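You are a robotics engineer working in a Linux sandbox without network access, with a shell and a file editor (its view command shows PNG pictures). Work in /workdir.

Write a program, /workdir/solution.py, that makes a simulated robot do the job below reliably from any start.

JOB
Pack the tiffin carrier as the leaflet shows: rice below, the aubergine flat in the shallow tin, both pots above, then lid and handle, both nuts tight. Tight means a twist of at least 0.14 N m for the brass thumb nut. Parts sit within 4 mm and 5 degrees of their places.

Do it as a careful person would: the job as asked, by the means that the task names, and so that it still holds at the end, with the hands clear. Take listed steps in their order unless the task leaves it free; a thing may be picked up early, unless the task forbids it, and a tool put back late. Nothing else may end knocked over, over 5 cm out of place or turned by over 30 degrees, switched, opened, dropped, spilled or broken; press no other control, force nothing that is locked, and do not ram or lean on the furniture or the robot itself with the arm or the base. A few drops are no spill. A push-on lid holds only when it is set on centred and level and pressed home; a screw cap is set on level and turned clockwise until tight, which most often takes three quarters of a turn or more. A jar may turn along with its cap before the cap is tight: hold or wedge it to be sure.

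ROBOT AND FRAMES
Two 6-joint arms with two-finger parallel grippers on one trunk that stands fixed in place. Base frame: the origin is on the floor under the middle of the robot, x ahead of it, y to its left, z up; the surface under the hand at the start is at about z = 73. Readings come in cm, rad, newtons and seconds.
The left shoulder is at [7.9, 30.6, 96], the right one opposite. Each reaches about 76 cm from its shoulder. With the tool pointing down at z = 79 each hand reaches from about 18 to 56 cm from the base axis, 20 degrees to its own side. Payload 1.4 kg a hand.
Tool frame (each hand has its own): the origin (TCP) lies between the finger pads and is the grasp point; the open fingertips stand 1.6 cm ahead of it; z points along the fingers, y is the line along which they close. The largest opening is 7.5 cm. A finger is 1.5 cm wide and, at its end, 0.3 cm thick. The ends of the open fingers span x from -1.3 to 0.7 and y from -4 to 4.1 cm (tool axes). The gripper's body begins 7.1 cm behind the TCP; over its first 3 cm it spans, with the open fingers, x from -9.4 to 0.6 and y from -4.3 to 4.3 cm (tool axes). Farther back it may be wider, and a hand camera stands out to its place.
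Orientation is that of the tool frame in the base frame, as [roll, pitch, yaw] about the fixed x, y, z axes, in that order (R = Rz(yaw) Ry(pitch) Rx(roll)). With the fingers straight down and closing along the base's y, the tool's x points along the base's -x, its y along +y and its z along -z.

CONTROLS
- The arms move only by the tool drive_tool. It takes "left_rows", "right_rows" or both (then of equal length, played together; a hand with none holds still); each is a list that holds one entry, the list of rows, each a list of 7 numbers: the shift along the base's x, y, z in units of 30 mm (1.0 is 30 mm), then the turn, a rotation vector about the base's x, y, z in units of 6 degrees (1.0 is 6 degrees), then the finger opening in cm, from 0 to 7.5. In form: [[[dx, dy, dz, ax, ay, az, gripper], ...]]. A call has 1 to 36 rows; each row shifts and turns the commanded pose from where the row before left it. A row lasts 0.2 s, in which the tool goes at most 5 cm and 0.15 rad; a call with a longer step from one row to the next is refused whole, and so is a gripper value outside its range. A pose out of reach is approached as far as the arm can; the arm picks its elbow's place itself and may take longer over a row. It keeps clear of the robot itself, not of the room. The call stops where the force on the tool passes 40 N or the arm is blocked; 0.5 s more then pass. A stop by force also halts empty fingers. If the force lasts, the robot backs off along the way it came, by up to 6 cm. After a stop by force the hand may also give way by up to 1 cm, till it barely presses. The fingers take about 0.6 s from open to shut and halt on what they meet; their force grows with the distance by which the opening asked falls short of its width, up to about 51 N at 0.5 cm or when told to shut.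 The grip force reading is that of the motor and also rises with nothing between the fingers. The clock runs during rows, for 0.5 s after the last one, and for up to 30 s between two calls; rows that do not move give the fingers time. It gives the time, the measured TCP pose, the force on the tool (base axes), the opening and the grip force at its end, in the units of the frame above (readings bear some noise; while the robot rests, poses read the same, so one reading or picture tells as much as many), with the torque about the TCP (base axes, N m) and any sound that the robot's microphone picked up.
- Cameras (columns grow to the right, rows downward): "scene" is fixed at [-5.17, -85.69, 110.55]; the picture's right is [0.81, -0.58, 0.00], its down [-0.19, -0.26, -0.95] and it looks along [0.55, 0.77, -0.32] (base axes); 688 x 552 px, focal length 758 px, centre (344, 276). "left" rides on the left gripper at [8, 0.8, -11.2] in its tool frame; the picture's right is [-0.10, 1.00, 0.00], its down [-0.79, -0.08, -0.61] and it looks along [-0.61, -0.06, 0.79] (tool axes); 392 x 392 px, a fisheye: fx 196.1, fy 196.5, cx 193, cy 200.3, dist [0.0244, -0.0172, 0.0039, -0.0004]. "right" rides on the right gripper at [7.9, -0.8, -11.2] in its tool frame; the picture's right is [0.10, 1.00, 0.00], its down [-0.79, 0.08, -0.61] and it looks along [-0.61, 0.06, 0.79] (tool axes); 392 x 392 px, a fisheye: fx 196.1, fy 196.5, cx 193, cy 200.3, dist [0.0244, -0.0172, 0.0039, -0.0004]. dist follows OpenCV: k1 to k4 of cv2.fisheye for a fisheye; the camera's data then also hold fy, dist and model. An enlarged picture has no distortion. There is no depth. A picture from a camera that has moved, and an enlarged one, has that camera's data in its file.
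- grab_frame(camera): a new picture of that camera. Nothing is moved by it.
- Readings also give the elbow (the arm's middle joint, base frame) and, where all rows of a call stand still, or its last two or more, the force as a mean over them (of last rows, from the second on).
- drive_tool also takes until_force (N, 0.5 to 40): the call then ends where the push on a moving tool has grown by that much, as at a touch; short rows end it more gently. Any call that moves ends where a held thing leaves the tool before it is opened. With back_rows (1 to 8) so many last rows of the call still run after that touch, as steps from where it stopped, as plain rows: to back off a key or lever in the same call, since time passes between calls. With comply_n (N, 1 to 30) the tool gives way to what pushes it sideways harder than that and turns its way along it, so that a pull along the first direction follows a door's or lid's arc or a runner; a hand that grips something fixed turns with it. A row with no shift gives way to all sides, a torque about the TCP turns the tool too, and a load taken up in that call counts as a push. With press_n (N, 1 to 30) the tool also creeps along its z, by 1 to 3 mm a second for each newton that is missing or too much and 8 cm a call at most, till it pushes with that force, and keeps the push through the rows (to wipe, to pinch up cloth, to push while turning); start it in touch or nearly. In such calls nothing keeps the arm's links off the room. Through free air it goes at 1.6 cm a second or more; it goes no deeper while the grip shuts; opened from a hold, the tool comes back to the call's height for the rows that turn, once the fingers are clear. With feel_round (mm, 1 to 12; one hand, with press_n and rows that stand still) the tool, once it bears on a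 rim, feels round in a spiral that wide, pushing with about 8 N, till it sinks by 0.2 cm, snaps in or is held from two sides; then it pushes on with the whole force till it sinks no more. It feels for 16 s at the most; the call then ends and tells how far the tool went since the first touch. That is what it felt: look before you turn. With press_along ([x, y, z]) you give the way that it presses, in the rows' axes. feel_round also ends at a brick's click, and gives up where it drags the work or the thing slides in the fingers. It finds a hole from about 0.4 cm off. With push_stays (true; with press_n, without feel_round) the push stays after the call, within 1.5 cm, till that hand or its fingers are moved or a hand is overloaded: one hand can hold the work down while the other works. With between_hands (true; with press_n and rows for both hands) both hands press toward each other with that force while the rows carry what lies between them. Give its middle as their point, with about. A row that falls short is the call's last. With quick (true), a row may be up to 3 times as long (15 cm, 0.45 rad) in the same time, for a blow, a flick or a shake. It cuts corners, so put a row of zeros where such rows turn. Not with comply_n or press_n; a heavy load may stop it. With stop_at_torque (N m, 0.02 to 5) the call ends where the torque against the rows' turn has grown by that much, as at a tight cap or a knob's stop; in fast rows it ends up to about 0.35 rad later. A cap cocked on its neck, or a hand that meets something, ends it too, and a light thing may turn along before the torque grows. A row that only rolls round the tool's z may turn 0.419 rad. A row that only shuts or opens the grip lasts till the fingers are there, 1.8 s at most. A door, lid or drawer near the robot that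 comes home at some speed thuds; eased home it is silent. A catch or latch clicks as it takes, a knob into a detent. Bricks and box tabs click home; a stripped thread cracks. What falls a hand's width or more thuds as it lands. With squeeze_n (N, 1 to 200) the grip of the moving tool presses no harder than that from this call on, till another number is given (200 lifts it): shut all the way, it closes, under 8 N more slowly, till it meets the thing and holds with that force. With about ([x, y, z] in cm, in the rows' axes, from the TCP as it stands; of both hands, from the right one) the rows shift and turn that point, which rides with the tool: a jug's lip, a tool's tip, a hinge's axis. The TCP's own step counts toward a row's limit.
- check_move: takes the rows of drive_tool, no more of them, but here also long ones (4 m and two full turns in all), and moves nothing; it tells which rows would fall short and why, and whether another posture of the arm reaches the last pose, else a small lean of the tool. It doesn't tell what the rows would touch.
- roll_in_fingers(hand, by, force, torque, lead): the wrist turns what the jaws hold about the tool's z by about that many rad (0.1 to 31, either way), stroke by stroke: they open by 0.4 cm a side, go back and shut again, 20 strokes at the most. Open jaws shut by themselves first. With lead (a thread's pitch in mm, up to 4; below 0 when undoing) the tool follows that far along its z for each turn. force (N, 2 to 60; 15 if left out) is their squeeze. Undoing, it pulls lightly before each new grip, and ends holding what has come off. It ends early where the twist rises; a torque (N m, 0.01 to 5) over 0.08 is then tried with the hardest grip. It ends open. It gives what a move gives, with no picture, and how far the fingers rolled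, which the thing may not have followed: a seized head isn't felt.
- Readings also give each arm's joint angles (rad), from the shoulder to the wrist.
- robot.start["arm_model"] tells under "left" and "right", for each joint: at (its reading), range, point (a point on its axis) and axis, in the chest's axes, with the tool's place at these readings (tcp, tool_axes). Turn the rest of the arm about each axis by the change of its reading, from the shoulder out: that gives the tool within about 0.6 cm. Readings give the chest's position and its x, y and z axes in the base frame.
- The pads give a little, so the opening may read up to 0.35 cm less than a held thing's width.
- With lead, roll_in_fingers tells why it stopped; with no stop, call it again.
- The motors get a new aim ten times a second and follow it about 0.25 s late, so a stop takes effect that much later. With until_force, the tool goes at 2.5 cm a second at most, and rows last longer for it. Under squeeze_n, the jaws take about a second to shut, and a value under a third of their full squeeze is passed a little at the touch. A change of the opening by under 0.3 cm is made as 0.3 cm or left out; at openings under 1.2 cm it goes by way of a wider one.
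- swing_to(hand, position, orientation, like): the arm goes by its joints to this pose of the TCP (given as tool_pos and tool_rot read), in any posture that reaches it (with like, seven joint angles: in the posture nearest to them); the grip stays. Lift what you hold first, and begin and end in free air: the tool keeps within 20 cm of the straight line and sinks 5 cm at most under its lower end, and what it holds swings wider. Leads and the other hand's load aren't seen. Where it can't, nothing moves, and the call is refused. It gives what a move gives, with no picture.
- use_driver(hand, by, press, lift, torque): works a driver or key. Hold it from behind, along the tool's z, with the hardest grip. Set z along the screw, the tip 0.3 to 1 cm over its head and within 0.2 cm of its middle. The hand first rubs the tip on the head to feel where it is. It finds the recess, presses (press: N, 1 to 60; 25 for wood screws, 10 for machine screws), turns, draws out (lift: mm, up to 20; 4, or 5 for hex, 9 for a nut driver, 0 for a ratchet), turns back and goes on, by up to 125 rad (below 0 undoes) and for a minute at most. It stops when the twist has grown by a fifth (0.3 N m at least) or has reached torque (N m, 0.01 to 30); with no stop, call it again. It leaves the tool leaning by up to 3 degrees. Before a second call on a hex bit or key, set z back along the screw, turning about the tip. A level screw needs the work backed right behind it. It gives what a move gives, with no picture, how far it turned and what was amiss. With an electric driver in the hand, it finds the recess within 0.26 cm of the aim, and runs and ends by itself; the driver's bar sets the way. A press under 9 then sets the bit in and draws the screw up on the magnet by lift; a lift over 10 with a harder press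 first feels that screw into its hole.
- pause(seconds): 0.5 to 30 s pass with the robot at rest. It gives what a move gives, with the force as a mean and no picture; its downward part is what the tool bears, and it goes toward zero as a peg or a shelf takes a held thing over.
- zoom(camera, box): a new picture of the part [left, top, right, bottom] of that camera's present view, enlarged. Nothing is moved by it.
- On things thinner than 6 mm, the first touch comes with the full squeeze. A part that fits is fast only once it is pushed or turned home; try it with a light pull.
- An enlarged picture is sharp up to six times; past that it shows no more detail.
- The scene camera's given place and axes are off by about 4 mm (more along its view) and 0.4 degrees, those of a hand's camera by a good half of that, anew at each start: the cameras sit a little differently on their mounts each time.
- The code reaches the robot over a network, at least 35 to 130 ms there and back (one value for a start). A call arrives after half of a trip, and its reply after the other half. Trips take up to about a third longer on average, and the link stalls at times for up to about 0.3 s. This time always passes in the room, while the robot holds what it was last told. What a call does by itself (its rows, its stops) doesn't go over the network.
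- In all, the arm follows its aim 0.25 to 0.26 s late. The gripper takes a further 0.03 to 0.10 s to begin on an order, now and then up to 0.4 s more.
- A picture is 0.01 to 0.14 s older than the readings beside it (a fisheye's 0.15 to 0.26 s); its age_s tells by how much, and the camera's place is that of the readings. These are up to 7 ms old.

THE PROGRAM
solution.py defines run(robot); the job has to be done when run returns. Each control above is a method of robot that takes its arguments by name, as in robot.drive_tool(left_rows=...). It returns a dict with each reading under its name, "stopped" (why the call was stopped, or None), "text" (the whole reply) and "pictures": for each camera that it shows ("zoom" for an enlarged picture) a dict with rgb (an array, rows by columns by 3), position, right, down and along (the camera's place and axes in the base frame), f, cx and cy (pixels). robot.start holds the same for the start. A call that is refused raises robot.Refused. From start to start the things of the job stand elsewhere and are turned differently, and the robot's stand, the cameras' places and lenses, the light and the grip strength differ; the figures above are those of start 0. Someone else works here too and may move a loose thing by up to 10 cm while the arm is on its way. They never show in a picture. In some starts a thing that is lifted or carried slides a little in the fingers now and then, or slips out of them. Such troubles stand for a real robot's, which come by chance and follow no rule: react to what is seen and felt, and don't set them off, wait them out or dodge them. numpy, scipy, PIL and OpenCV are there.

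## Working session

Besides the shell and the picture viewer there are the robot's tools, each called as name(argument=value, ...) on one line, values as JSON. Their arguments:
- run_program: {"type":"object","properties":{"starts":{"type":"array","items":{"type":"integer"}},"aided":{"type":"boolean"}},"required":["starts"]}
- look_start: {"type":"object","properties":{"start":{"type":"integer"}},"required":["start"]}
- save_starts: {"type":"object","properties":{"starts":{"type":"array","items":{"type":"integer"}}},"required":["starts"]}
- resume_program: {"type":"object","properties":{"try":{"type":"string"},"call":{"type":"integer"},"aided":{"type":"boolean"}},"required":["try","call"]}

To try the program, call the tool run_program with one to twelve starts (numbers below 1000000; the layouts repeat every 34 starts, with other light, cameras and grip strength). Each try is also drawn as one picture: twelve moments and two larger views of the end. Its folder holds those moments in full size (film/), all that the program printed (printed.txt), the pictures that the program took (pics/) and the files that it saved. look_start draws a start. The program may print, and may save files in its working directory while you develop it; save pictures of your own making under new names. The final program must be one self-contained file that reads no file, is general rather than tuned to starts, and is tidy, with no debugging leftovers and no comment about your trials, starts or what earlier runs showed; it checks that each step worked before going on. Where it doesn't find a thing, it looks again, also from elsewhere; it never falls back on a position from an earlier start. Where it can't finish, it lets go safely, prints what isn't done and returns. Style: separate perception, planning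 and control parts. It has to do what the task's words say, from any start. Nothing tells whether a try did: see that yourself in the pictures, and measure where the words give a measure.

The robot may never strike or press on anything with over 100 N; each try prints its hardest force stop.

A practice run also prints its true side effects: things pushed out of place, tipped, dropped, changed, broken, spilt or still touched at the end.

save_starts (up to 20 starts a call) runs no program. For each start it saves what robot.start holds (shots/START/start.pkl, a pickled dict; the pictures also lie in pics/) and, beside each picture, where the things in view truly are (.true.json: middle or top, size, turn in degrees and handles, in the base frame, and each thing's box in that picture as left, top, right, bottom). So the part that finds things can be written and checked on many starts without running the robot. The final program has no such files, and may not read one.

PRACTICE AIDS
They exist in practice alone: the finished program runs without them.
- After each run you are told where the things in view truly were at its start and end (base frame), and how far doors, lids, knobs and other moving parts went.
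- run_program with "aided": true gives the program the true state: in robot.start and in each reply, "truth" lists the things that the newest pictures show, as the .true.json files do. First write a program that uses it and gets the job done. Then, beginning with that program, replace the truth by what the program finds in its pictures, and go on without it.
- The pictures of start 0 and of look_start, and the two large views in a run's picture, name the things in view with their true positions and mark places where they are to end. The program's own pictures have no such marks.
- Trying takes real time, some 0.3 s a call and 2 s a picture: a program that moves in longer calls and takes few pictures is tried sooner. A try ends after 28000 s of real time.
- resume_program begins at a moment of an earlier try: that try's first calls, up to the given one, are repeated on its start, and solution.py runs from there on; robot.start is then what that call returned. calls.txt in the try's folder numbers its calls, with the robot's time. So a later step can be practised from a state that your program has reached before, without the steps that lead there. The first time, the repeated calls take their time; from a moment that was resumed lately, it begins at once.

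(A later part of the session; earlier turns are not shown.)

```bash
cd /workdir && ls runs/014_start26 runs/014_start26/dbg | head -60
```

```text
runs/014_start26:
calls.pkl
calls.txt
dbg
film
film.png
log.txt
pics
printed.txt
solution.py
state_0.pkl
state_194.pkl
state_216.pkl
state_248.pkl
state_58.pkl

runs/014_start26/dbg:
001.jpg
002.jpg
003.jpg
004.jpg
005.jpg
006.jpg
007.jpg
008.jpg
009.jpg
010.jpg
011.jpg
012.jpg
013.jpg
014.jpg
015.jpg
016.jpg
017.jpg
018.jpg
019.jpg
020.jpg
021.jpg
022.jpg
023.jpg
024.jpg
025.jpg
026.jpg
027.jpg
028.jpg
029.jpg
030.jpg
031.jpg
032.jpg
033.jpg
034.jpg
035.jpg
036.jpg
037.jpg
038.jpg
039.jpg
040.jpg
041.jpg
042.jpg
043.jpg
```

```bash
cd /workdir && cat tools/lg && P=1 W=220 tools/lg 14 26 | head -150
```

```text
#!/bin/bash
# lg RUN START [from-call to-call] [P=1 keeps picture lines]
f=/workdir/runs/$(printf %03d $((10#$1)))_start$2/log.txt
awk -v a=${3:-0} -v b=${4:-99999} '/^\[c/{split($1,x,"c");c=x[2]+0} c>=a&&c<=b' $f | { if [ -z "$P" ]; then grep -v '^ *p[0-9]'; else cat; fi; } | sed -E 's/ t[0-9]+ w[0-9]+ u[0-9]+\]/]/; s/ sd\[[^]]*\]//; s/  */ /g; s/\[ /[/g; s/ \]/]/g; s/([ [-])0\./\1./g; s/aubergine //' | cut -c1-${W:-200} | awk '{printf (/^\[/?"\n":";") "%s",$0}'; echo

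[c0 p0] STEP pack ['nut']
[c0 p0] PICK nut right [38.6 -45.2 76.2] hd-30 ln11 room1.09; open4.5; went left [26. 19. 99.5] hd-79 ln55 room0.49 off [.32 .02]; went right [38.6 -45.2 80.7] hd-30 ln11 room1.02 off [.39 .02]; s(0.5) .36/1.4; p1 boar 91 fram 50 bar 49 ; p2 boar 74 chut 53s9 nut 60 
[c7 p3] confirm nut [39. -45.3 75.] t0 err[-.7 -.5 -.] T0; s(0.5) 1.42/1.5 .26/0.6; p3 nut 73 ; p4 boar 72 chut 53 nut 69 
[c10 p5] confirm nut [39. -45.3 75.] t0 err[-.7 -.5 -.] T0; s(0.15) .28/0.7 .17/1.0 .11/0.9; s(0.08) .05/0.9; grip right .0 -> 2.49 15.8
[c15 p5] INSERT nut right [27.7 -2.8 92.7] hd45 ln10 room0.57; went right [27.7 -2.8 94.8] hd45 ln10 room0.49 off [.47 .02]; p5 nut 69 ; p6 boar 84 bar 62s12 fram 59 plat 93 nut 57 ; p7 fram 73 bar 61 nut 67 
[c19 p8] obs nut rel [7.01 .19 18.77] ax[.5 -.1] y-46.1 TRUE [6.87 .4 18.8] t1 y55.0 F[31.8, -8.6, 82.8] -60.0 0; s(0.3) .55/1.3 .05/0.9; s(0.15) .13/0.9; p8 fram 46s20 bar! 55s69v93p96 nut 73 ; p9 boar 86 bar 64 fram 58 plat 94 nut 58 ; p10 fram 69 bar 64 ~nut 80v84p97 
[c23 p11] obs nut rel [7.34 .04 18.15] ax[2.9 -3.5] y-45.7 TRUE [7.24 .34 18.2] t1 y56.0 F[31.8, -8.6, 82.8] -60.0 0; s(0.08) .24/4.6 .17/0.9 .03/0.3; p11 fram 46 bar! 54s85v90p92 ~nut 69v52p96 ; p12 boar 82 bar 60 fram 59 plat 88 nut 66 ; p13 fram 78 bar 68 nut 78 
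[c28 p14] obs nut rel [7.47 .1 17.62] ax[-.3 .1] y-44.9 TRUE [7.34 .39 17.69] t4 y56.0 F[31.8, -8.6, 82.8] -60.0 0; s(0.1) .13/0.4 .13/0.6 .06/0.5; ['st touch: [-.52, .05, -.04]']; p14 fram! 42v39p100 bar! 38s28v90p96 nut 70 ; p15 boar 90 bar 62 fram 65 plat 86 nut 67 ; p16 fram 77 bar 61 nut 83 
[c34 p17] obs nut rel [7.72 .58 17.1] ax[.8 1.4] y-44.3 TRUE [7.67 .97 17.19] t5 y57.0 F[31.9, -8.6, 82.8] -60.0 0; p17 fram 46 bar! 27s11v94p75 nut 70 ; p18 boar 83 bar 63 fram 60 plat 86 nut 68 ; p19 fram! 40v7p100 bar 77 nut 76 
[c38 p20] obs nut rel [8.23 .79 18.94] ax[-.2 .2] y-44.3 TRUE [8.16 1.17 18.98] t5 y57.0 F[31.9, -8.6, 82.8] -60.0 0; s(0.15) 1.18/0.7 .33/0.3 .03/0.4; p20 fram 48 bar! 29s48v94p80 nut 65 ; p21 boar 91 bar 66 fram 59 plat 88 nut 69 ; p22 fram 47 bar 75 nut 74 
[c43 p23] obs nut rel [7.55 .08 18.48] ax[-.2 -.3] y-45.1 TRUE [7.51 .39 18.58] t4 y56.0 F[31.9, -8.6, 82.8] -60.0 0; s(0.08) .43/0.4 .17/0.2 .06/0.3; p23 fram 46 bar! 26s20v94p78 nut 68 ; p24 boar 84 bar 61 fram 62 plat 90 nut 65 ; p25 fram 72 bar 64 nut 83 
[c48 p26] obs nut rel [7.27 .03 17.65] ax[. -.4] y-45.1 TRUE [7.23 .31 17.68] t4 y56.0 F[31.9, -8.6, 82.8] -60.0 0; s(0.1) .15/0.4 .10/0.4
[c50 p26] STOPPED drive_tool stopped in row 5 (right hand): it sank and bears again, or is held from two sides; the commanded pose is now the measured one; ['st touch: [-.06, .25, -.96]']; p26 fram 46 bar! 28s24v88p77 nut 60 ; p27 boar 89 bar 61 fram 62 plat 87 nut 63 ; p28 fram 83s11 bar 59 nut 81 
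[c53 p29] obs nut rel [7.51 -.2 16.18] ax[.1 .5] y-44.7 TRUE [7.5 .08 16.28] t0 y57.0 F[31.8, -8.6, 82.8] -59.0 0
[c53 p29] release nut rel [7.51 -.2 16.18] ax[.1 .5] y-44.7 ; open4.5; p29 fram 46 bar! 30s9v74p70 nut 66 ; p30 boar 88 bar 61 fram 62 plat 89 nut 54 ; p31 fram 81 bar 65 nut 69 
[c58 p32] obs nut rel [7.47 -.16 16.15] ax[.2 .1] y-44.9 TRUE [7.5 .06 16.27] t0 y57.0 F[31.8, -8.6, 82.8] -59.0 0
[c58 p32] DONE nut
[c58 p32] STEP screw_down []; went right [27.8 -2.5 95.1] hd165 ln0 room0.20 off [.22 .01]; p32 fram 46 bar! 28v86p71 nut 78 ; p33 boar 76 bar 53 fram 65s25 plat 97 nut! 60v100p37 ; p34 fram 51 bar! 33v20p100 nut 75 
[c62 p35] obs nut rel [7.44 -.07 16.13] ax[. -.] y0.0 TRUE [7.5 .07 16.28] t0 y57.0 F[31.8, -8.6, 82.8] -59.0 0; s(0.3) .53/0.8 .22/0.7; s(0.15) 1.04/0.7 .09/0.7; grip right .0 -> 2.49 16.2; sw2.62 T0.06 y-149 z91.2 F-59; sw-2.60 T-.03 y-149 z91.2 F-59; p35 fram 44 bar! 22v94p69 nut 81 ; s(0.15) .15/3.3 .19/0.1 .05/0.2; grip right .0 -> 2.46 16.1; sw2.62 T0.06 y63 z91.2 F-59; sw-2.60 T-.03 y97 z91.2 F-59; p36 boar 73 bar 48 fram 62 plat 96 nut 53 ; s(0.15) .90/1.8 .09/0.4; grip right .0 -> 2.49 16.5; sw2.62 T0.06 y-54 z91.2 F-59; sw-2.59 T-.01 y6 z91.2 F-59; p37 boar 72 bar 53 fram 64 plat 95 nut 54 ; s(0.15) 1.37/0.8 .11/0.7; grip right .0 -> 2.49 16.7; sw2.62 T0.05 y-144 z91.1 F-59; sw-2.60 T-.03 y-122 z91.1 F-59; p38 boar 74 ; s(0.15) .98/1.7 .15/0.1 .07/0.2; grip right .0 -> 2.46 16.2; sw2.62 T0.07 y92 z91.1 F-59; sw-2.60 T-.04 y119 z91.1 F-59; p39 ; s(0.15) .82/0.8 .19/0.7 .09/0.7; grip right .0 -> 2.46 16.1; sw2.62 T0.05 y-29 z91.1 F-59; sw-2.60 T-.03 y-28 z91.1 F-59; p40 ; s(0.15) .21/2.0 .16/0.3 .09/0.4; grip right .0 -> 2.46 16.2; sw2.62 T0.07 y-177 z91.0 F-59; sw-2.60 T-.04 y-149 z91.0 F-59; p41 ; s(0.15) .84/1.2 .13/1.2; grip right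 .0 -> 2.46 16.4; sw2.62 T0.07 y63 z91.0 F-59; sw-2.60 T-.06 y96 z91.0 F-59; p42 ; s(0.15) .75/2.2 .05/0.3; grip right .0 -> 2.46 16.3; sw2.62 T0.08 y-54 z91.0 F-59; sw-2.60 T-.03 y-16 z91.0 F-59; p43 ; s(0.15) 1.02/0.9 .20/1.0 .08/0.9; grip right .0 -> 2.52 16.1; sw2.62 T0.05 y-165 z90.9 F-59; sw-2.60 T-.06 y-136 z90.9 F-59; p44 ; s(0.15) .85/2.2 .20/0.5 .06/0.4; grip right .0 -> 2.52 16.2; sw2.62 T0.06 y75 z90.9 F-59; sw-2.61 T-.03 y95 z90.9 F-59; p45 ; s(0.15) .91/0.3 .20/0.2 .13/0.2; grip right .0 -> 2.46 15.8; sw2.62 T0.08 y-55 z90.9 F-59; sw-2.60 T-.03 y-11 z90.9 F-59; p46 ; s(0.15) 1.15/0.8 .07/0.8; grip right .0 -> 2.52 15.5; sw2.62 T0.05 y-158 z90.8 F-59; sw-2.60 T-.04 y-133 z90.8 F-59; p47 ; s(0.15) .84/1.9 .16/0.1 .10/0.2; grip right .0 -> 2.52 15.8; sw2.62 T0.06 y79 z90.8 F-59; sw-2.60 T-.03 y79 z90.8 F-59; p48 ; s(0.15) .18/1.6 .06/0.2; grip right .0 -> 2.52 15.9; sw2.62 T0.10 y-69 z90.8 F-59; sw-2.60 T-.02 y-69 z90.8 F-59; p49 ; s(0.15) .26/1.1 .08/1.1; grip right .0 -> 2.52 16.2; sw2.62 T0.05 y144 z90.7 F-59; sw-2.60 T-.01 y173 z90.7 F-59; p50 ; s(0.15) .63/2.6 .15/0.3 .06/0.4; grip right .0 -> 2.52 16.2; sw2.62 T0.03 y30 z90.7 F-59; sw-2.61 T-.04 y57 z90.7 F-59; p51 ; s(0.15) .67/0.8 .07/0.6; grip right .0 -> 2.46 16.0
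[c177 p52] STOPPED drive_tool stopped in row 5 (right hand): the torque grew by the amount asked; the commanded pose is now the measured one; sw2.62 T-.25 y11 z90.7 F-59; p52 ; sw-.86 T-.04 y12 z90.7 F-59; p53 ; s(0.15) .20/1.8 .31/1.0 .06/0.7; grip right .0 -> 2.46 54.0; sw0.05 T0.18 y11 z90.7 F-59; sw0.05 T0.24 y8 z90.7 F-59; sw0.05 T0.29 y5 z90.7 F-60; p54 ; sw0.05 T0.30 y2 z90.7 F-60; p55 ; p56 ; p57 
[c194 p58] obs nut rel [7.46 -.11 15.68] ax[. -.1] y0.0 TRUE [7.36 .31 15.71] t0 y62.0 F[31.8, -8.6, 82.8] -60.0 0
[c194 p58] STEP pack ['nut']
[c194 p58] PICK nut right [26.2 -38.5 76.2] hd-105 ln11 room0.47; open4.5; went right [26.2 -38.5 80.7] hd-105 ln11 room0.53 off [17.59 1.86]; s(0.5) 16.45/106.4 .17/0.9; p58 fram 57s14 bar! 24v85p80 nut 73 
[c198 p59] confirm nut [26.1 -38.8 74.9] t0 err[-.7 -.3 -.1] T0; s(0.5) 1.21/0.8 .13/0.5; p59 
[c200 p60] confirm nut [26.1 -38.8 74.9] t0 err[-.7 -.3 -.1] T0; s(0.15) .23/0.6 .16/1.5 .05/0.6; s(0.08) .15/0.5 .04/0.6; grip right .0 -> 2.52 16.1
[c206 p60] INSERT nut right [34.5 -15.1 92.6] hd12 ln11 room0.61; went right [34.5 -15.1 94.7] hd12 ln11 room0.53 off [.16 .02]; p60 ; p61 ; p62 
[c210 p63] UNSEEN nut rel [-7.47 -.25 18.53] ax[.5 .7] y-.1 TRUE [-7.25 -.26 18.68] t1 y69.0 F[31.8, -8.6, 82.8] -60.0 0; s(0.3) .34/0.9 .38/0.6 .10/0.6; s(0.15) .17/0.6 .07/0.8; p63 fram 58 nut 74 bar! 22v90p92 nut! 53v37p0 ; p64 ; p65 
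[c216 p66] UNSEEN nut rel [-7.3 -.08 18.29] ax[.5 .6] y0.2 TRUE [-7.12 . 18.38] t1 y70.0 F[31.8, -8.6, 82.8] -60.0 0
[c216 p66] SETBACK the nut is not to be seen in the fingers
[c216 p66] STEP g []; p66 fram 63 nut 73 bar! 23v93p90 nut! 51v33p0 ; p67 ; p68 
[c219 p69] UNSEEN nut rel [-7.26 -.09 18.3] ax[.5 .6] y0.2 TRUE [-7.13 . 18.38] t1 y70.0 F[31.8, -8.6, 82.8] -60.0 0
[c219 p69] SET DOWN nut [42.98 -33.51 74.07]; went right [42.8 -33.6 78.] hd-17 ln11 room1.09 off [.24 .]; p69 fram 64 nut 75 bar! 25v93p90 nut! 52v36p0 ; p70 
[c222 p71] UNSEEN nut [43. -33.4 77.] t0 err[-.5 -.3 .] T0; s(0.25) .70/0.3 .19/0.5
[c224 p71] release nut [42.9 -33.5 74.9] t0 err[-.6 -.4 -2.1] T0; open4.5; p71 
[c227 p72] confirm nut [42.9 -33.4 74.9] t0 err[-.5 -.2 -.1] T0
[c227 p72] PICK nut right [42.6 -33.4 76.1] hd-16 ln11 room1.13; open4.5; went right [42.6 -33.4 80.6] hd-16 ln11 room1.01 off [.11 .01]; s(0.5) .08/0.4; p72 
[c229 p73] confirm nut [42.9 -33.4 74.9] t0 err[-.5 -.2 -.1] T0; s(0.5) 1.32/0.4 .17/0.3; p73 
[c231 p74] confirm nut [42.9 -33.4 74.9] t0 err[-.5 -.2 -.1] T0; s(0.15) .32/0.3 .04/0.3; s(0.08) .09/0.3 .10/0.4 .03/0.3; grip right .0 -> 2.52 16.0
[c237 p74] INSERT nut right [34.3 -15.2 92.6] hd12 ln11 room0.61; went right [34.3 -15.1 94.7] hd12 ln11 room0.53 off [.43 .02]; p74 ; p75 ; p76 
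[c241 p77] UNSEEN nut rel [-7.14 .41 18.56] ax[-.5 -.3] y0.8 TRUE [-6.8 .41 18.78] t1 y70.0 F[31.8, -8.6, 82.8] -60.0 0; s(0.3) .54/1.0 .06/0.6; s(0.15) .16/0.6 .15/0.6 .16/0.8 .13/0.7; p77 fram 63 nut 74 bar! 21v90p90 nut! 58v24p0 ; p78 ; p79 
[c248 p80] UNSEEN nut rel [-7.41 .14 18.35] ax[-.5 .2] y0.3 TRUE [-7.03 .18 18.58] t0 y70.0 F[31.8, -8.6, 82.8] -60.0 0
[c248 p80] SETBACK the nut is not to be seen in the fingers
[c248 p80] STEP g []; p80 fram 63 nut 75 bar! 24v93p90 nut! 51v32p0 ; p81 ; p82 
[c251 p83] UNSEEN nut rel [-7.42 .14 18.35] ax[-.5 .2] y0.3 TRUE [-7.03 .18 18.58] t0 y70.0 F[31.8, -8.6, 82.8] -60.0 0
[c251 p83] SET DOWN nut [43.01 -33.45 74.07]; went right [42.8 -33.3 78.1] hd-16 ln11 room1.09 off [.04 .01]; p83 fram 67 nut 77 bar! 23v93p90 nut! 30v29p15 ; p84 
[c254 p85] UNSEEN nut [43.1 -33.5 76.9] t0 err[-.6 -.5 -.1] T0; s(0.25) .62/0.6 .15/0.5
[c256 p85] release nut [42.9 -33.4 74.8] t0 err[-.8 -.4 -2.2] T0; open4.5; p85 
[c259 p86] confirm nut [42.9 -33.4 74.9] t0 err[-.6 -.4 -.1] T0
[c259 p86] PICK nut right [42.6 -33.4 76.1] hd-2 ln11 room1.13; open4.5; went right [42.6 -33.4 80.6] hd-2 ln11 room1.01 off [.16 .01]; s(0.5) .16/0.7; p86 
[c261 p87] confirm nut [42.9 -33.4 74.9] t0 err[-.6 -.4 -.1] T0; s(0.5) 1.28/0.7 .24/0.4; p87 
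[c263 p88] confirm nut [42.9 -33.4 74.9] t0 err[-.6 -.4 -.1] T0; s(0.15) .38/0.5 .11/0.3; s(0.08) .09/0.3 .08/0.3 .16/0.4; grip right .0 -> 2.49 16.3
[c269 p88] INSERT nut right [34.3 -15.3 92.6] hd12 ln11 room0.62; went right [34.3 -15.2 94.7] hd12 ln11 room0.53 off [.21 .02]; p88 ; p89 ; p90 
[c273 p91] obs nut rel [-7.48 .11 18.59] ax[-.4 -.2] y-14.2 TRUE [-7.04 .19 18.77] t0 y56.0 F[31.8, -8.6, 82.8] -60.0 0; s(0.3) .28/0.9; s(0.15) .17/0.9 .17/1.0 .09/1.0; p91 fram 60 nut 74 bar! 23v90p90 nut 44 ; p92 ; p93 
[c278 p94] UNSEEN nut rel [-7.4 -.03 18.36] ax[-.4 -.3] y-14.3 TRUE [-7. .06 18.57] t0 y56.0 F[31.8, -8.6, 82.8] -60.0 0
[c278 p94] SETBACK the nut is not to be seen in the fingers
[c278 p94] Traceback (most recent call last):; File "solution.py", line 2349, in run; try: (PROBES.get(D.start) or PROBES.get('all') or _run)(D.robot); ~~~~~~~~~~~~~~~~~~~~~~~~~~~~~~~~~~~~~~~~~~~~~~~~~~^^^^^^^^^; File "solution.py", line 2372, in _nut; p.persist(p.pack, shape, goal); p.persist(p.screw_down, p.packed[-1]); ~~~~~~~~~^^^^^^^^^^^^^^^^^^^^^; File "solution.py", line 2295, in g; r = o(*a, **k); File "solution.py", line 2027, in persist; raise setback or Setback('it took too many moves'); File "solution.py", line 2022, in persist; if step(*arguments):; ~~~~^^^^^^^^^^^^; File "solution.py", line 2085, in pack; self.insert(arm, body, move.goal); ~~~~~~~~~~~^^^^^^^^^^^^^^^^^^^^^^; File "solution.py", line 2295, in g; r = o(*a, **k); File "solution.py", line 2151, in insert; self.thread(arm, body, goal); ~~~~~~~~~~~^^^^^^^^^^^^^^^^^; File "solution.py", line 2125, in thread; self.hover(arm, body, goal, entry); ~~~~~~~~~~^^^^^^^^^^^^^^^^^^^^^^^^; File "solution.py", line 2114, in hover; raise Setback(f'the {body.name} is not to be seen in the fingers');<run_path>.Setback: the nut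 is not to be seen in the fingers;; p94 fram 64 nut 73 bar! 24v93p91 nut! 50v29p0 
[c278 p94] END
```

```bash
cd /workdir && ls runs/014_start26/dbg | wc -l && ls runs/014_start26/pics | head -5 && ls runs/014_start26/pics | wc -l && cat src/34_eye.py && cat src/90_dev.py
```

```text
94
396_zoom.json
396_zoom.png
400_left.json
400_left.png
402_right.json
190
# =============================================================================
# Perception: finding and following the things with a hand's camera
# =============================================================================

CELL = 0.3  # cm per cell of a view from above
DOUBTS = (0.35, 1.0)


def from_above(view, camera, layers, xs, ys, height):
    """A picture's layers laid on a level plane, and which cells the picture shows."""
    grid = np.dstack([*np.meshgrid(xs, ys), np.full((len(ys), len(xs)), height)])
    pixels, shown = view.project(carry(inverse(camera), grid))
    return sample(layers, pixels), shown


def gathered(layer, points, weights):
    """For each cell, the weighted mean of a layer at some points around it."""
    cells = np.round(points[:, :2] / CELL).astype(int)
    half = abs(cells).max()
    kernel = np.zeros((2 * half + 1, 2 * half + 1), np.float32)
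    np.add.at(kernel, (half + cells[:, 1], half + cells[:, 0]), weights / len(points))
    return cv2.filter2D(layer, -1, kernel, borderType=cv2.BORDER_CONSTANT)


def sightings(view, camera, shape, floor, xs, ys):
    """Places where a picture seems to show a shape upright, as (score, pose)."""
    level = shape.face[0, 2]
    layers = np.dstack([view.paint(shape.paint), view.tones(None)])
    layers, shown = from_above(view, camera, layers, xs, ys, floor + level)
    strength, facing = gradients(np.ascontiguousarray(layers[..., 1:]))
    strength = shown * ramp(strength, FAINT_EDGE, 2 * CLEAR_EDGE)
    cosine, sine, paint = strength * np.cos(2 * facing), strength * np.sin(2 * facing), shown * layers[..., 0]
    points, tangents, _ = shape.outline(1000 * EZ)
    keep = abs(points[:, 2] - level) < 0.5
    across = np.arctan2(tangents[keep, 0], -tangents[keep, 1])
    yaws = np.arange(0, np.pi, 5 * DEG) if shape.symmetry else [0.0]
    scores = []
    for yaw in yaws:
        turn = rot(EZ * yaw).T
        scores.append(gathered(cosine, points[keep] @ turn, np.cos(2 * (across + yaw)))
                      + gathered(sine, points[keep] @ turn, np.sin(2 * (across + yaw)))
                      + (0.5 if shape.paint in COLOURED else 0.2) * gathered(paint, shape.face @ turn, 1.0))
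    best, found = np.max(scores, axis=0), []
    for _ in range(6):
        row, column = np.unravel_index(best.argmax(), best.shape)
        if best[row, column] > 0.42:
            yaw = yaws[np.argmax([score[row, column] for score in scores])]
            found.append((best[row, column], upright(xs[column], ys[row], floor, yaw)))
        cv2.circle(best, (int(column), int(row)), int(max(shape.radius, 2.2) / CELL), 0, -1)
    return found


class Eye:
    """The camera of one hand. All that it sees goes into the estimate."""

    def __init__(self, robot, estimate, hand):
        self.robot, self.estimate, self.hand = robot, estimate, hand
        self.gains = np.ones(3)
        self.view = View(robot.start['pictures'][hand.side])
        hand.mount = inverse(hand.reading) @ self.view.reading
        self.camera = estimate.add('camera')
        estimate.put(self.camera, hand.mount, spread_of(0.2, 0.2, 0.3, 0.3), hand)

    def develop(self, picture):
        view = View(picture, self.gains)
        self.estimate.hand_moved(self.hand, view.reading @ inverse(self.hand.mount))
        return view

    def snap(self):
        side = self.hand.side
        self.view = self.develop(self.robot.grab_frame(camera=side)['pictures'][side])
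        return self.view

    def close_up(self, centre, radius):
        """An enlarged picture of the ball about a point."""
        towards = carry(inverse(self.camera.pose), centre)
        rim = unit(carry(pose(towards, tipping(towards)), ring(radius, 0, 16)))
        wanted = rim[:, :2] / rim[:, 2:].clip(0.5)
        low, high = wanted.min(0), wanted.max(0)
        pixel, half = self.view.project(np.r_[(low + high) / 2, 1])[0], 30.0
        # The enlarged picture is flat, and spans the corners of the box that is asked for.
        for _ in range(12):
            corners = self.view.rays(pixel + half * np.array(list(itertools.product(ENDS, ENDS))))
            corners = corners[:, :2] / corners[:, 2:].clip(0.2)
            scale = half / np.ptp(corners, axis=0).max()
            pixel = pixel + scale * (low + high - corners.min(0) - corners.max(0)) / 2
            half = max(33.0, (half + scale * (high - low).max()) / 2)
        half = min(half, self.view.size.min() / 2)
        pixel = pixel.clip(half, self.view.size - half)
        area = np.r_[pixel - half, pixel + half].round().astype(int).tolist()
        return self.develop(self.robot.zoom(camera=self.hand.side, box=area)['pictures']['zoom'])

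    def fit(self, view, shape, place, spread, item=None):
        return Fit(view, shape, inverse(self.camera.pose) @ place, spread,
                   self.estimate.screens(self.camera, shape, place, item))

    def track(self, view, item, doubts=()):
        """Fits a thing or the hand where it is expected, and takes in a good fit.

        `doubts` are distances by which it may have slid or tipped; one is believed if it fits far better.
        """
        spread, moved = self.estimate.spread(item, self.camera), None
        fit = self.fit(view, item.shape, item.pose, spread, item)
        for doubt in doubts:
            if fit.share > 0.3 and not (fit.good and fit.quality > 0.8):
                extra = item.shape.spread(doubt, doubt, *[doubt / np.hypot(item.shape.radius, 2) / DEG] * 2)
                wider = self.fit(view, item.shape, item.pose, spread + extra, item)
                if wider.good and wider.quality > 0.5 and wider.merit > fit.merit + 0.05 + 3 * item.shape.roughness:
                    fit, moved = wider, extra
        if moved is not None:
            self.estimate.loosen(item, moved)
        if fit.good:
            self.estimate.absorb(self.camera, item, fit)
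        return fit

    def look(self):
        """Takes a picture and follows what is large enough in it; gives the fits by thing."""
        view = self.snap()
        sizes = {body: body.shape.extent / np.linalg.norm(body.centre - self.camera.pose[:3, 3])
                 for body in self.estimate.things}
        return {body: self.track(view, body) for body in sorted(sizes, key=sizes.get, reverse=True)
                if sizes[body] > 0.07}

    def examine(self, body):
        return self.track(self.close_up(body.centre, body.shape.extent + 2), body, DOUBTS)

    def find_board(self):
        """Places the board on the green of the last picture."""
        xs, ys = np.arange(0.0, 100), np.arange(-80.0, 80)
        green, shown = from_above(self.view, self.camera.pose, self.view.paint('board'), xs, ys, BOARD_Z)
        cover = cv2.boxFilter(shown * (green - 0.3), -1, (2 * BOARD_HALF).astype(int).tolist())
        row, column = np.unravel_index(cover.argmax(), cover.shape)
        board = self.estimate.board
        self.estimate.put(board, upright(xs[column], ys[row], TABLE_Z), spread_of(2.5, 0.02, 0.02, 3))
        board.known = self.track(self.view, board).good

    def find_platter(self):
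        platter = self.estimate.platter
        for _, place in [] if platter.known else self.leads(PLATTER)[:1]:
            fit = self.fit(self.view, PLATTER, place, PLATTER.spread(0.4, 0.6, 2, 3))
            if fit.convincing and fit.quality > 0.75 and fit.share > 0.45:
                self.estimate.put(platter, place, PLATTER.spread(2, 0.02, 0.05, 5))
                self.estimate.absorb(self.camera, platter, fit)
                for body in self.estimate.things:
                    if body.shape not in FIXED and PLATTER.distance(carry(inverse(place), body.pose[:3, 3])) < 1.5:
                        body.known = False

    def calibrate(self):
        """Learns the camera's colour cast from the board and its mount from the fingers."""
        green = self.view.smooth[self.view.paint('green') > 0.5]
        if len(green) > 2000:
            self.gains *= BOARD_COLOUR / np.median(green / green[:, 1:2], axis=0)
        self.track(self.view, self.hand)

    def leads(self, shape):
        """Sightings of a shape on and round the board, and of a small one also on what stands high."""
        xs, ys = (np.arange(middle - half - 18, middle + half + 18, CELL)
                  for middle, half in zip(self.estimate.board.pose[:2, 3], BOARD_HALF))
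        areas = [(BOARD_Z, xs, ys[abs(ys - self.camera.pose[1, 3]) < 40])]
        areas += [(body.pose[2, 3] + body.shape.floor, *body.pose[:2, 3:] + np.arange(-9, 9, CELL))
                  for body in self.estimate.things if shape.paint in COLOURED and (body.shape.floor or 0) > 2]
        return [lead for area in areas for lead in sightings(self.view, self.camera.pose, shape, *area)]

    def sight_line(self, shape, place):
        return carry(place, shape.face[0] * EZ) - self.camera.pose[:3, 3]

    def recognise(self, view, shape, place):
        """Fits of a shape near a sighting, as (merit, fit, whether it stands flat)."""
        ray = self.sight_line(shape, place)
        face, ray = self.camera.pose[:3, 3] + ray, ray / ray[2]
        shift = adjoint(inverse(place) @ self.camera.pose)
        doubt = np.diag(shift @ self.estimate.spread(self.camera) @ shift.T)

        def attempt(guess, across, tilt, up):
            spread = shape.spread(across, 0.1, np.hypot(tilt, doubt[3:5].max() ** 0.5 / DEG), 3)
            along = ray @ guess[:3, :3]
            spread[:3, :3] += (up ** 2 + doubt[2]) * np.outer(along, along)
            return self.fit(view, shape, guess, spread)

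        found, sure = [], False
        for height in np.unique(self.estimate.floor(face + disc(2.5, 0))):
            flat = pose(place[:3, 3] + ray * (height - place[2, 3]), place[:3, :3])
            under = self.estimate.floor(carry(flat, ring(0.4 * shape.radius, 0, 8)))
            if under.max() == height:
                fit = attempt(flat, 0.4, 0.5, 0.1)
                found.append((fit.merit + 0.05, fit, True))
                sure |= under.min() > TABLE_Z and under.min() == height and fit.quality > 0.6
        if shape.paint in COLOURED and not sure:
            for axis in [EZ, *ring(0.5, 0.87, 6), *(ring(1, 0, 8) if shape is NUT else ())]:
                leaning = pose(face - axis * shape.height * (0.5 if shape is NUT else 1), tipping(axis))
                fit = attempt(leaning, 0.35, 11, 0.8)
                found.append((fit.merit - 0.04 * (1 - axis[2]), fit, False))
        return found

    def discover(self):
        """Searches the last picture for the things whose places are not known."""
        estimate = self.estimate
        self.find_platter()
        shapes = dict.fromkeys(body.shape for body in estimate.missing if body.shape not in FIXED)
        leads = [(score, shape, place) for shape in shapes for score, place in self.leads(shape)]
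        leads = [lead[1:] for lead in sorted(leads, key=lambda lead: -lead[0] - 0.03 * lead[1].radius)]

        def aside(one, other):
            return np.linalg.norm(np.cross(self.sight_line(*one), unit(self.sight_line(*other))))

        for lead in leads:
            shape, place = lead
            wanted = {body.shape: body for body in estimate.missing}
            if shape not in wanted or any(
                    aside(lead, (body.shape, body.pose)) < body.shape.face[:, 1].max() + 0.5
                    for body in estimate.things
                    if body.shape not in FIXED and not (body.shape.floor and shape.paint in COLOURED)):
                continue
            rough = self.fit(self.view, shape, place, shape.spread(0.4, 0.6, 2, 3))
            if rough.share < 0.7 or rough.merit < (0.6 if shape.paint in COLOURED else 0.7):
                continue
            close = self.close_up(carry(place, shape.middle), shape.extent + 1.5)
            found = [result for rival in leads
                     if rival[0] in wanted and aside(lead, rival) < 1.5 and rival[0].radius > 0.7 * shape.radius
                     for result in self.recognise(close, *rival)]
            # The dal in its pot may pass for a round, but no round passes for a pot.
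            _, fit, flat = max(found, key=lambda result: result[0] - 0.15 * (result[1].shape is ROUND),
                               default=(0, None, False))
            if fit and fit.convincing and estimate.vacant(carry(self.camera.pose @ fit.pose, fit.shape.middle)):
                spread = fit.shape.spread(2, 0.02, 0.05, 5) if flat else fit.shape.spread(1, 1, 11, 0)
                estimate.put(wanted[fit.shape], self.camera.pose @ (fit.guess if flat else fit.pose), spread)
                estimate.absorb(self.camera, wanted[fit.shape], fit)




# ---- development only ----
import os, sys, time, pickle, threading, traceback, re
np.set_printoptions(suppress=True, linewidth=220, precision=2)
class D: t0 = time.time(); log = None; n = 0; pic = 0; t = 0; truth = []; im = None; view = None; pk = None
_SH = {'frame':FRAME,'rice':RICE_TIN,'shallow':SHALLOW_TIN,'deep':DEEP_TIN,'round':ROUND,'dal':DAL_POT,'chutney':CHUTNEY_POT,'lid':LID,'bar':BAR,'nut':NUT,'platter':PLATTER,'board':BOARD}
def _nm(s): return next((k for k in _SH if _SH[k] is s), 'frame' if s.paint == 'any' else 'hand')
def L(*a): print(f'[c{D.n} p{D.pic} t{D.t:.0f} w{time.time()-D.t0:.0f} u{time.process_time():.0f}]', *a, file=D.log, flush=True)
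def l(*a): print('   ', *a, file=D.log, flush=True)
class Proxy:
    def __init__(s, r): s.r = r; s.start = r.start; s.Refused = r.Refused; s.f = open('calls.pkl', 'wb'); pickle.dump(r.start, s.f)
    def __getattr__(s, n):
        def call(**k):
            x = getattr(s.r, n)(**k); D.n += 1; D.t = x.get('t', D.t); D.last = x; y = dict(x)
            if x.get('pictures'):
                _flush(); D.pic += 1; D.truth = x.get('truth') or []
                y['pictures'] = {c: dict(p, rgb=cv2.imencode('.png', np.asarray(p['rgb']))[1]) for c, p in x['pictures'].items()}
            pickle.dump((n, k, y), s.f); s.f.flush()
            if x.get('stopped'): L('STOPPED', n, x['stopped'])
            if re.search('sound|thud|heard|click', x.get('text', '')): L('SOUND', [q for q in x['text'].split('\n') if re.search('sound|thud|heard|click', q)])
            return x
        return call
def _flush():
    if D.im is not None: cv2.imwrite(f'dbg/{D.pic:03d}.jpg', D.im); l(f'p{D.pic}', D.line); D.im = None
def _draw(f, tag=''):
    if D.im is None: D.im = cv2.resize((255*(f.view.rgb[..., ::-1]/255)**.75).astype('u1'), None, fx=1.5, fy=1.5, interpolation=cv2.INTER_CUBIC); D.line = ''
    tr = f.trace()
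    if tr:
        d, w = tr.offsets(2.5)
        for u, a, b in zip(tr.pixels, d, w):
            cv2.circle(D.im, tuple((((u+.5)*1.5-.5)*16).round().astype(int).tolist()), 13, ((255,255,0) if f.good else (0,255,255)) if b > 0 and abs(a) < 1.5 else (255,0,255), -1, cv2.LINE_AA, 4)
        D.line += f"{tag}{_nm(f.shape)[:4]}{'' if f.good else '!'} {f.quality*100:.0f}" + (f"s{f.surprise:.0f}" if f.surprise > 9 else '') + (f"v{f.share*100:.0f}p{f.painted*100:.0f}" if not f.good or tag else '') + ' '
def _safe(f, *a, **k):
    try: f(*a, **k)
    except Exception as e: l('HOOK', repr(e)[:80])
def _wrap(c, n, pre=None, post=None):
    if not hasattr(c, n): return
    o = getattr(c, n)
    def g(*a, **k):
        if pre: _safe(pre, *a, **k)
        r = o(*a, **k)
        if post: _safe(post, r, *a, **k)
        return r
    setattr(c, n, g)
def _true(b):
    T = D.truth['things'] if isinstance(D.truth, dict) else D.truth
    return min([t for t in T if _nm(b.shape) in t['name'].split()], key=lambda t: np.linalg.norm(t['centre']-b.centre), default=None)
def _abs(b):
    t = _true(b)
    return f"{_nm(b.shape)} {b.centre.round(1)} t{tilt_of(b.pose)/DEG:.0f}" + (f" err{(b.centre-t['centre']).round(1)} T{t.get('tilt')}" if t else '')
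def _rel(s, b):
    if b is s.carrier or apart(b.pose, s.carrier.pose) > 12: return _abs(b)
    e = inverse(s.carrier.pose) @ b.pose; t, f = _true(b), _true(s.carrier)
    out = f"{_nm(b.shape)} rel {e[:3,3]} ax{(e[:2,2]/DEG).round(1)} y{(yaw_of(e)/DEG+90)%180-90:.1f} sd{np.sqrt(np.diag(s.estimate.spread(b,s.carrier)))[:3]}"
    if t and f: out += f" TRUE {(np.subtract(t['centre'], f['centre'])+EZ*8.6) @ s.carrier.pose[:3,:3]-e[:3,2]*b.shape.height/2} t{t['tilt']} y{(t['yaw']-f['yaw']+90)%180-90} F{f['centre']} {f['yaw']} {f['tilt']}"
    return out
_wrap(Eye, 'track', post=lambda f, *a: _draw(f, '~' if f.spread[0,0] > .12 and f.spread[2,2] > .12 and len(a) > 3 else ''))
_wrap(Eye, 'recognise', post=lambda r, *a: r and _draw(max(r, key=lambda x: x[0])[1], '?'))
def _d0(e, *a): D.miss = e.estimate.missing
def _d1(r, e, *a): L('discover', e.hand.side, '; '.join(_abs(b) for b in D.miss if b.known), '| missing', [_nm(b.shape) for b in e.estimate.missing])
_wrap(Eye, 'discover', _d0, _d1)
def _s0(*a, **k): D.ms = []
_wrap(Arm, 'settle', _s0, lambda r, a, t, tol, *x, **k: l(f's({tol})', ' '.join(m for m, _ in itertools.groupby(D.ms))))
_wrap(Arm, 'miss', post=lambda r, *a: getattr(D, 'ms', []).append(f'{np.linalg.norm(r[0]*(1,1,.5)):.2f}/{np.linalg.norm(r[1])/DEG:.1f}'))
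_wrap(Arm, 'grip', post=lambda r, a, o, *x: o < 1 and l('grip', a.side, o, '->', a.hand.opening, D.last.get(a.side+'_grip_force')))
def _hp(a, t): return f"{a.side} {t[:3,3].round(1)} hd{heading(a.hand,t)/DEG:.0f} ln{np.arcsin(-t[2,0])/DEG:.0f} room{a.hand.room(t):.2f}"
_wrap(Handler, 'travel', post=lambda r, s, a, t: l('went', _hp(a, t), 'off', np.round(gap(a.hand.pose, t), 2)))
_wrap(Handler, 'pick', lambda s, a, b, g, *x: L('PICK', b.name, _hp(a, b.pose @ g)))
_wrap(Handler, 'confirm', post=lambda r, s, a, b: L('confirm', _abs(b)))
_wrap(Handler, 'observe', post=lambda r, s, a, b, *x, **k: L('obs' if r else 'UNSEEN', _rel(s, b)))
_wrap(Handler, 'set_down', lambda s, a, b, p: L('SET DOWN', b.name, p[:3, 3]))
_wrap(Handler, 'release', lambda s, a, b, *x: L('release', _rel(s, b).split('TRUE')[0]))
_wrap(Packer, 'insert', lambda s, a, b, g: L('INSERT', b.name, _hp(a, s.aim(b, g, 0)[0])), lambda r, s, a, b, g: L('DONE', b.name))
_wrap(Planner, 'site', post=lambda r, *a: L('SITE', None if r[0] is None else (r[0][:2, 3], round(yaw_of(r[0])/DEG)), [b.name for b in r[1]]))
_wrap(Packer, '__init__', post=lambda r, s, *a: setattr(D, 'pk', s))
Setback.__init__ = lambda s, m: (Exception.__init__(s, m), L('SETBACK', m))[0]
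class _P(pickle.Pickler):
    def persistent_id(s, o):
        if isinstance(o, Proxy): return 'robot'
        if isinstance(o, type) and globals().get(o.__name__) is o: return 'G' + o.__name__
        if isinstance(o, Shape): return next((k for k in _SH if _SH[k] is o), None)
class _U(pickle.Unpickler):
    def persistent_load(s, k): return D.robot if k == 'robot' else globals()[k[1:]] if k[0] == 'G' else _SH[k]
def _save(s, *a):
    for x in s.arms.values(): x.eye.view.layers.clear()
    with open(f'state_{D.n}.pkl', 'wb') as f: _P(f).dump(s)
    L('STEP', a[0].__name__, [_nm(x) for x in a if isinstance(x, Shape)])
_wrap(Packer, 'persist', _save)
_wrap(Packer, 'recover', lambda s: _save(s, s.recover))
_run = run
def run(robot):
    w = threading.Timer(WATCHDOG, lambda: (L('WATCHDOG'), os._exit(3))); w.daemon = True; w.start()
    os.makedirs('dbg', exist_ok=True); D.log = open('log.txt', 'w'); D.robot = Proxy(robot)
    m = re.search(r'start(\d+)', os.getcwd()); D.start = int(m.group(1)) if m else -1
    try: (PROBES.get(D.start) or PROBES.get('all') or _run)(D.robot)
    except Exception: L(traceback.format_exc()); print('CRASH', traceback.format_exc()[-100:])
    _flush(); L('END'); w.cancel()
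PROBES = {}
def _unmerge(pk):
    for b in pk.estimate.bodies:
        if not hasattr(b, 'kind'): b.kind = FRAME if b is pk.carrier else b.shape
    if not hasattr(pk.carrier.shape, 'floor'): pk.carrier.shape.floor = pk.carrier.shape.face[0, 2] - 2.7
    if not hasattr(pk, 'packed'): pk.packed = [0] * (12 - len(pk.loose)); pk.site = pk.carrier.pose; pk.carrier_seen = True; pk.facing = np.eye(4)
    return pk
def _sw(r, a, ax, an, sp, **k):
    D.truth = D.last.get('truth') or D.truth; n = D.pk.packed[-1]; t, f = _true(n), _true(D.pk.carrier)
    l(f'sw{an:.2f} T{a.torque:.2f}', t and f"y{t['yaw']:.0f} z{t['centre'][2]}", f and f"F{f['yaw']:.0f}")
_wrap(Arm, 'swivel', post=_sw)
_wrap(Arm, 'feel_in', post=lambda r, a: l([q[-30:] for q in D.last['text'].split('\n') if 'first touch' in q]))
_wrap(Planner, 'opening', post=lambda r, *a: l(f'open{r:.1f}'))
```

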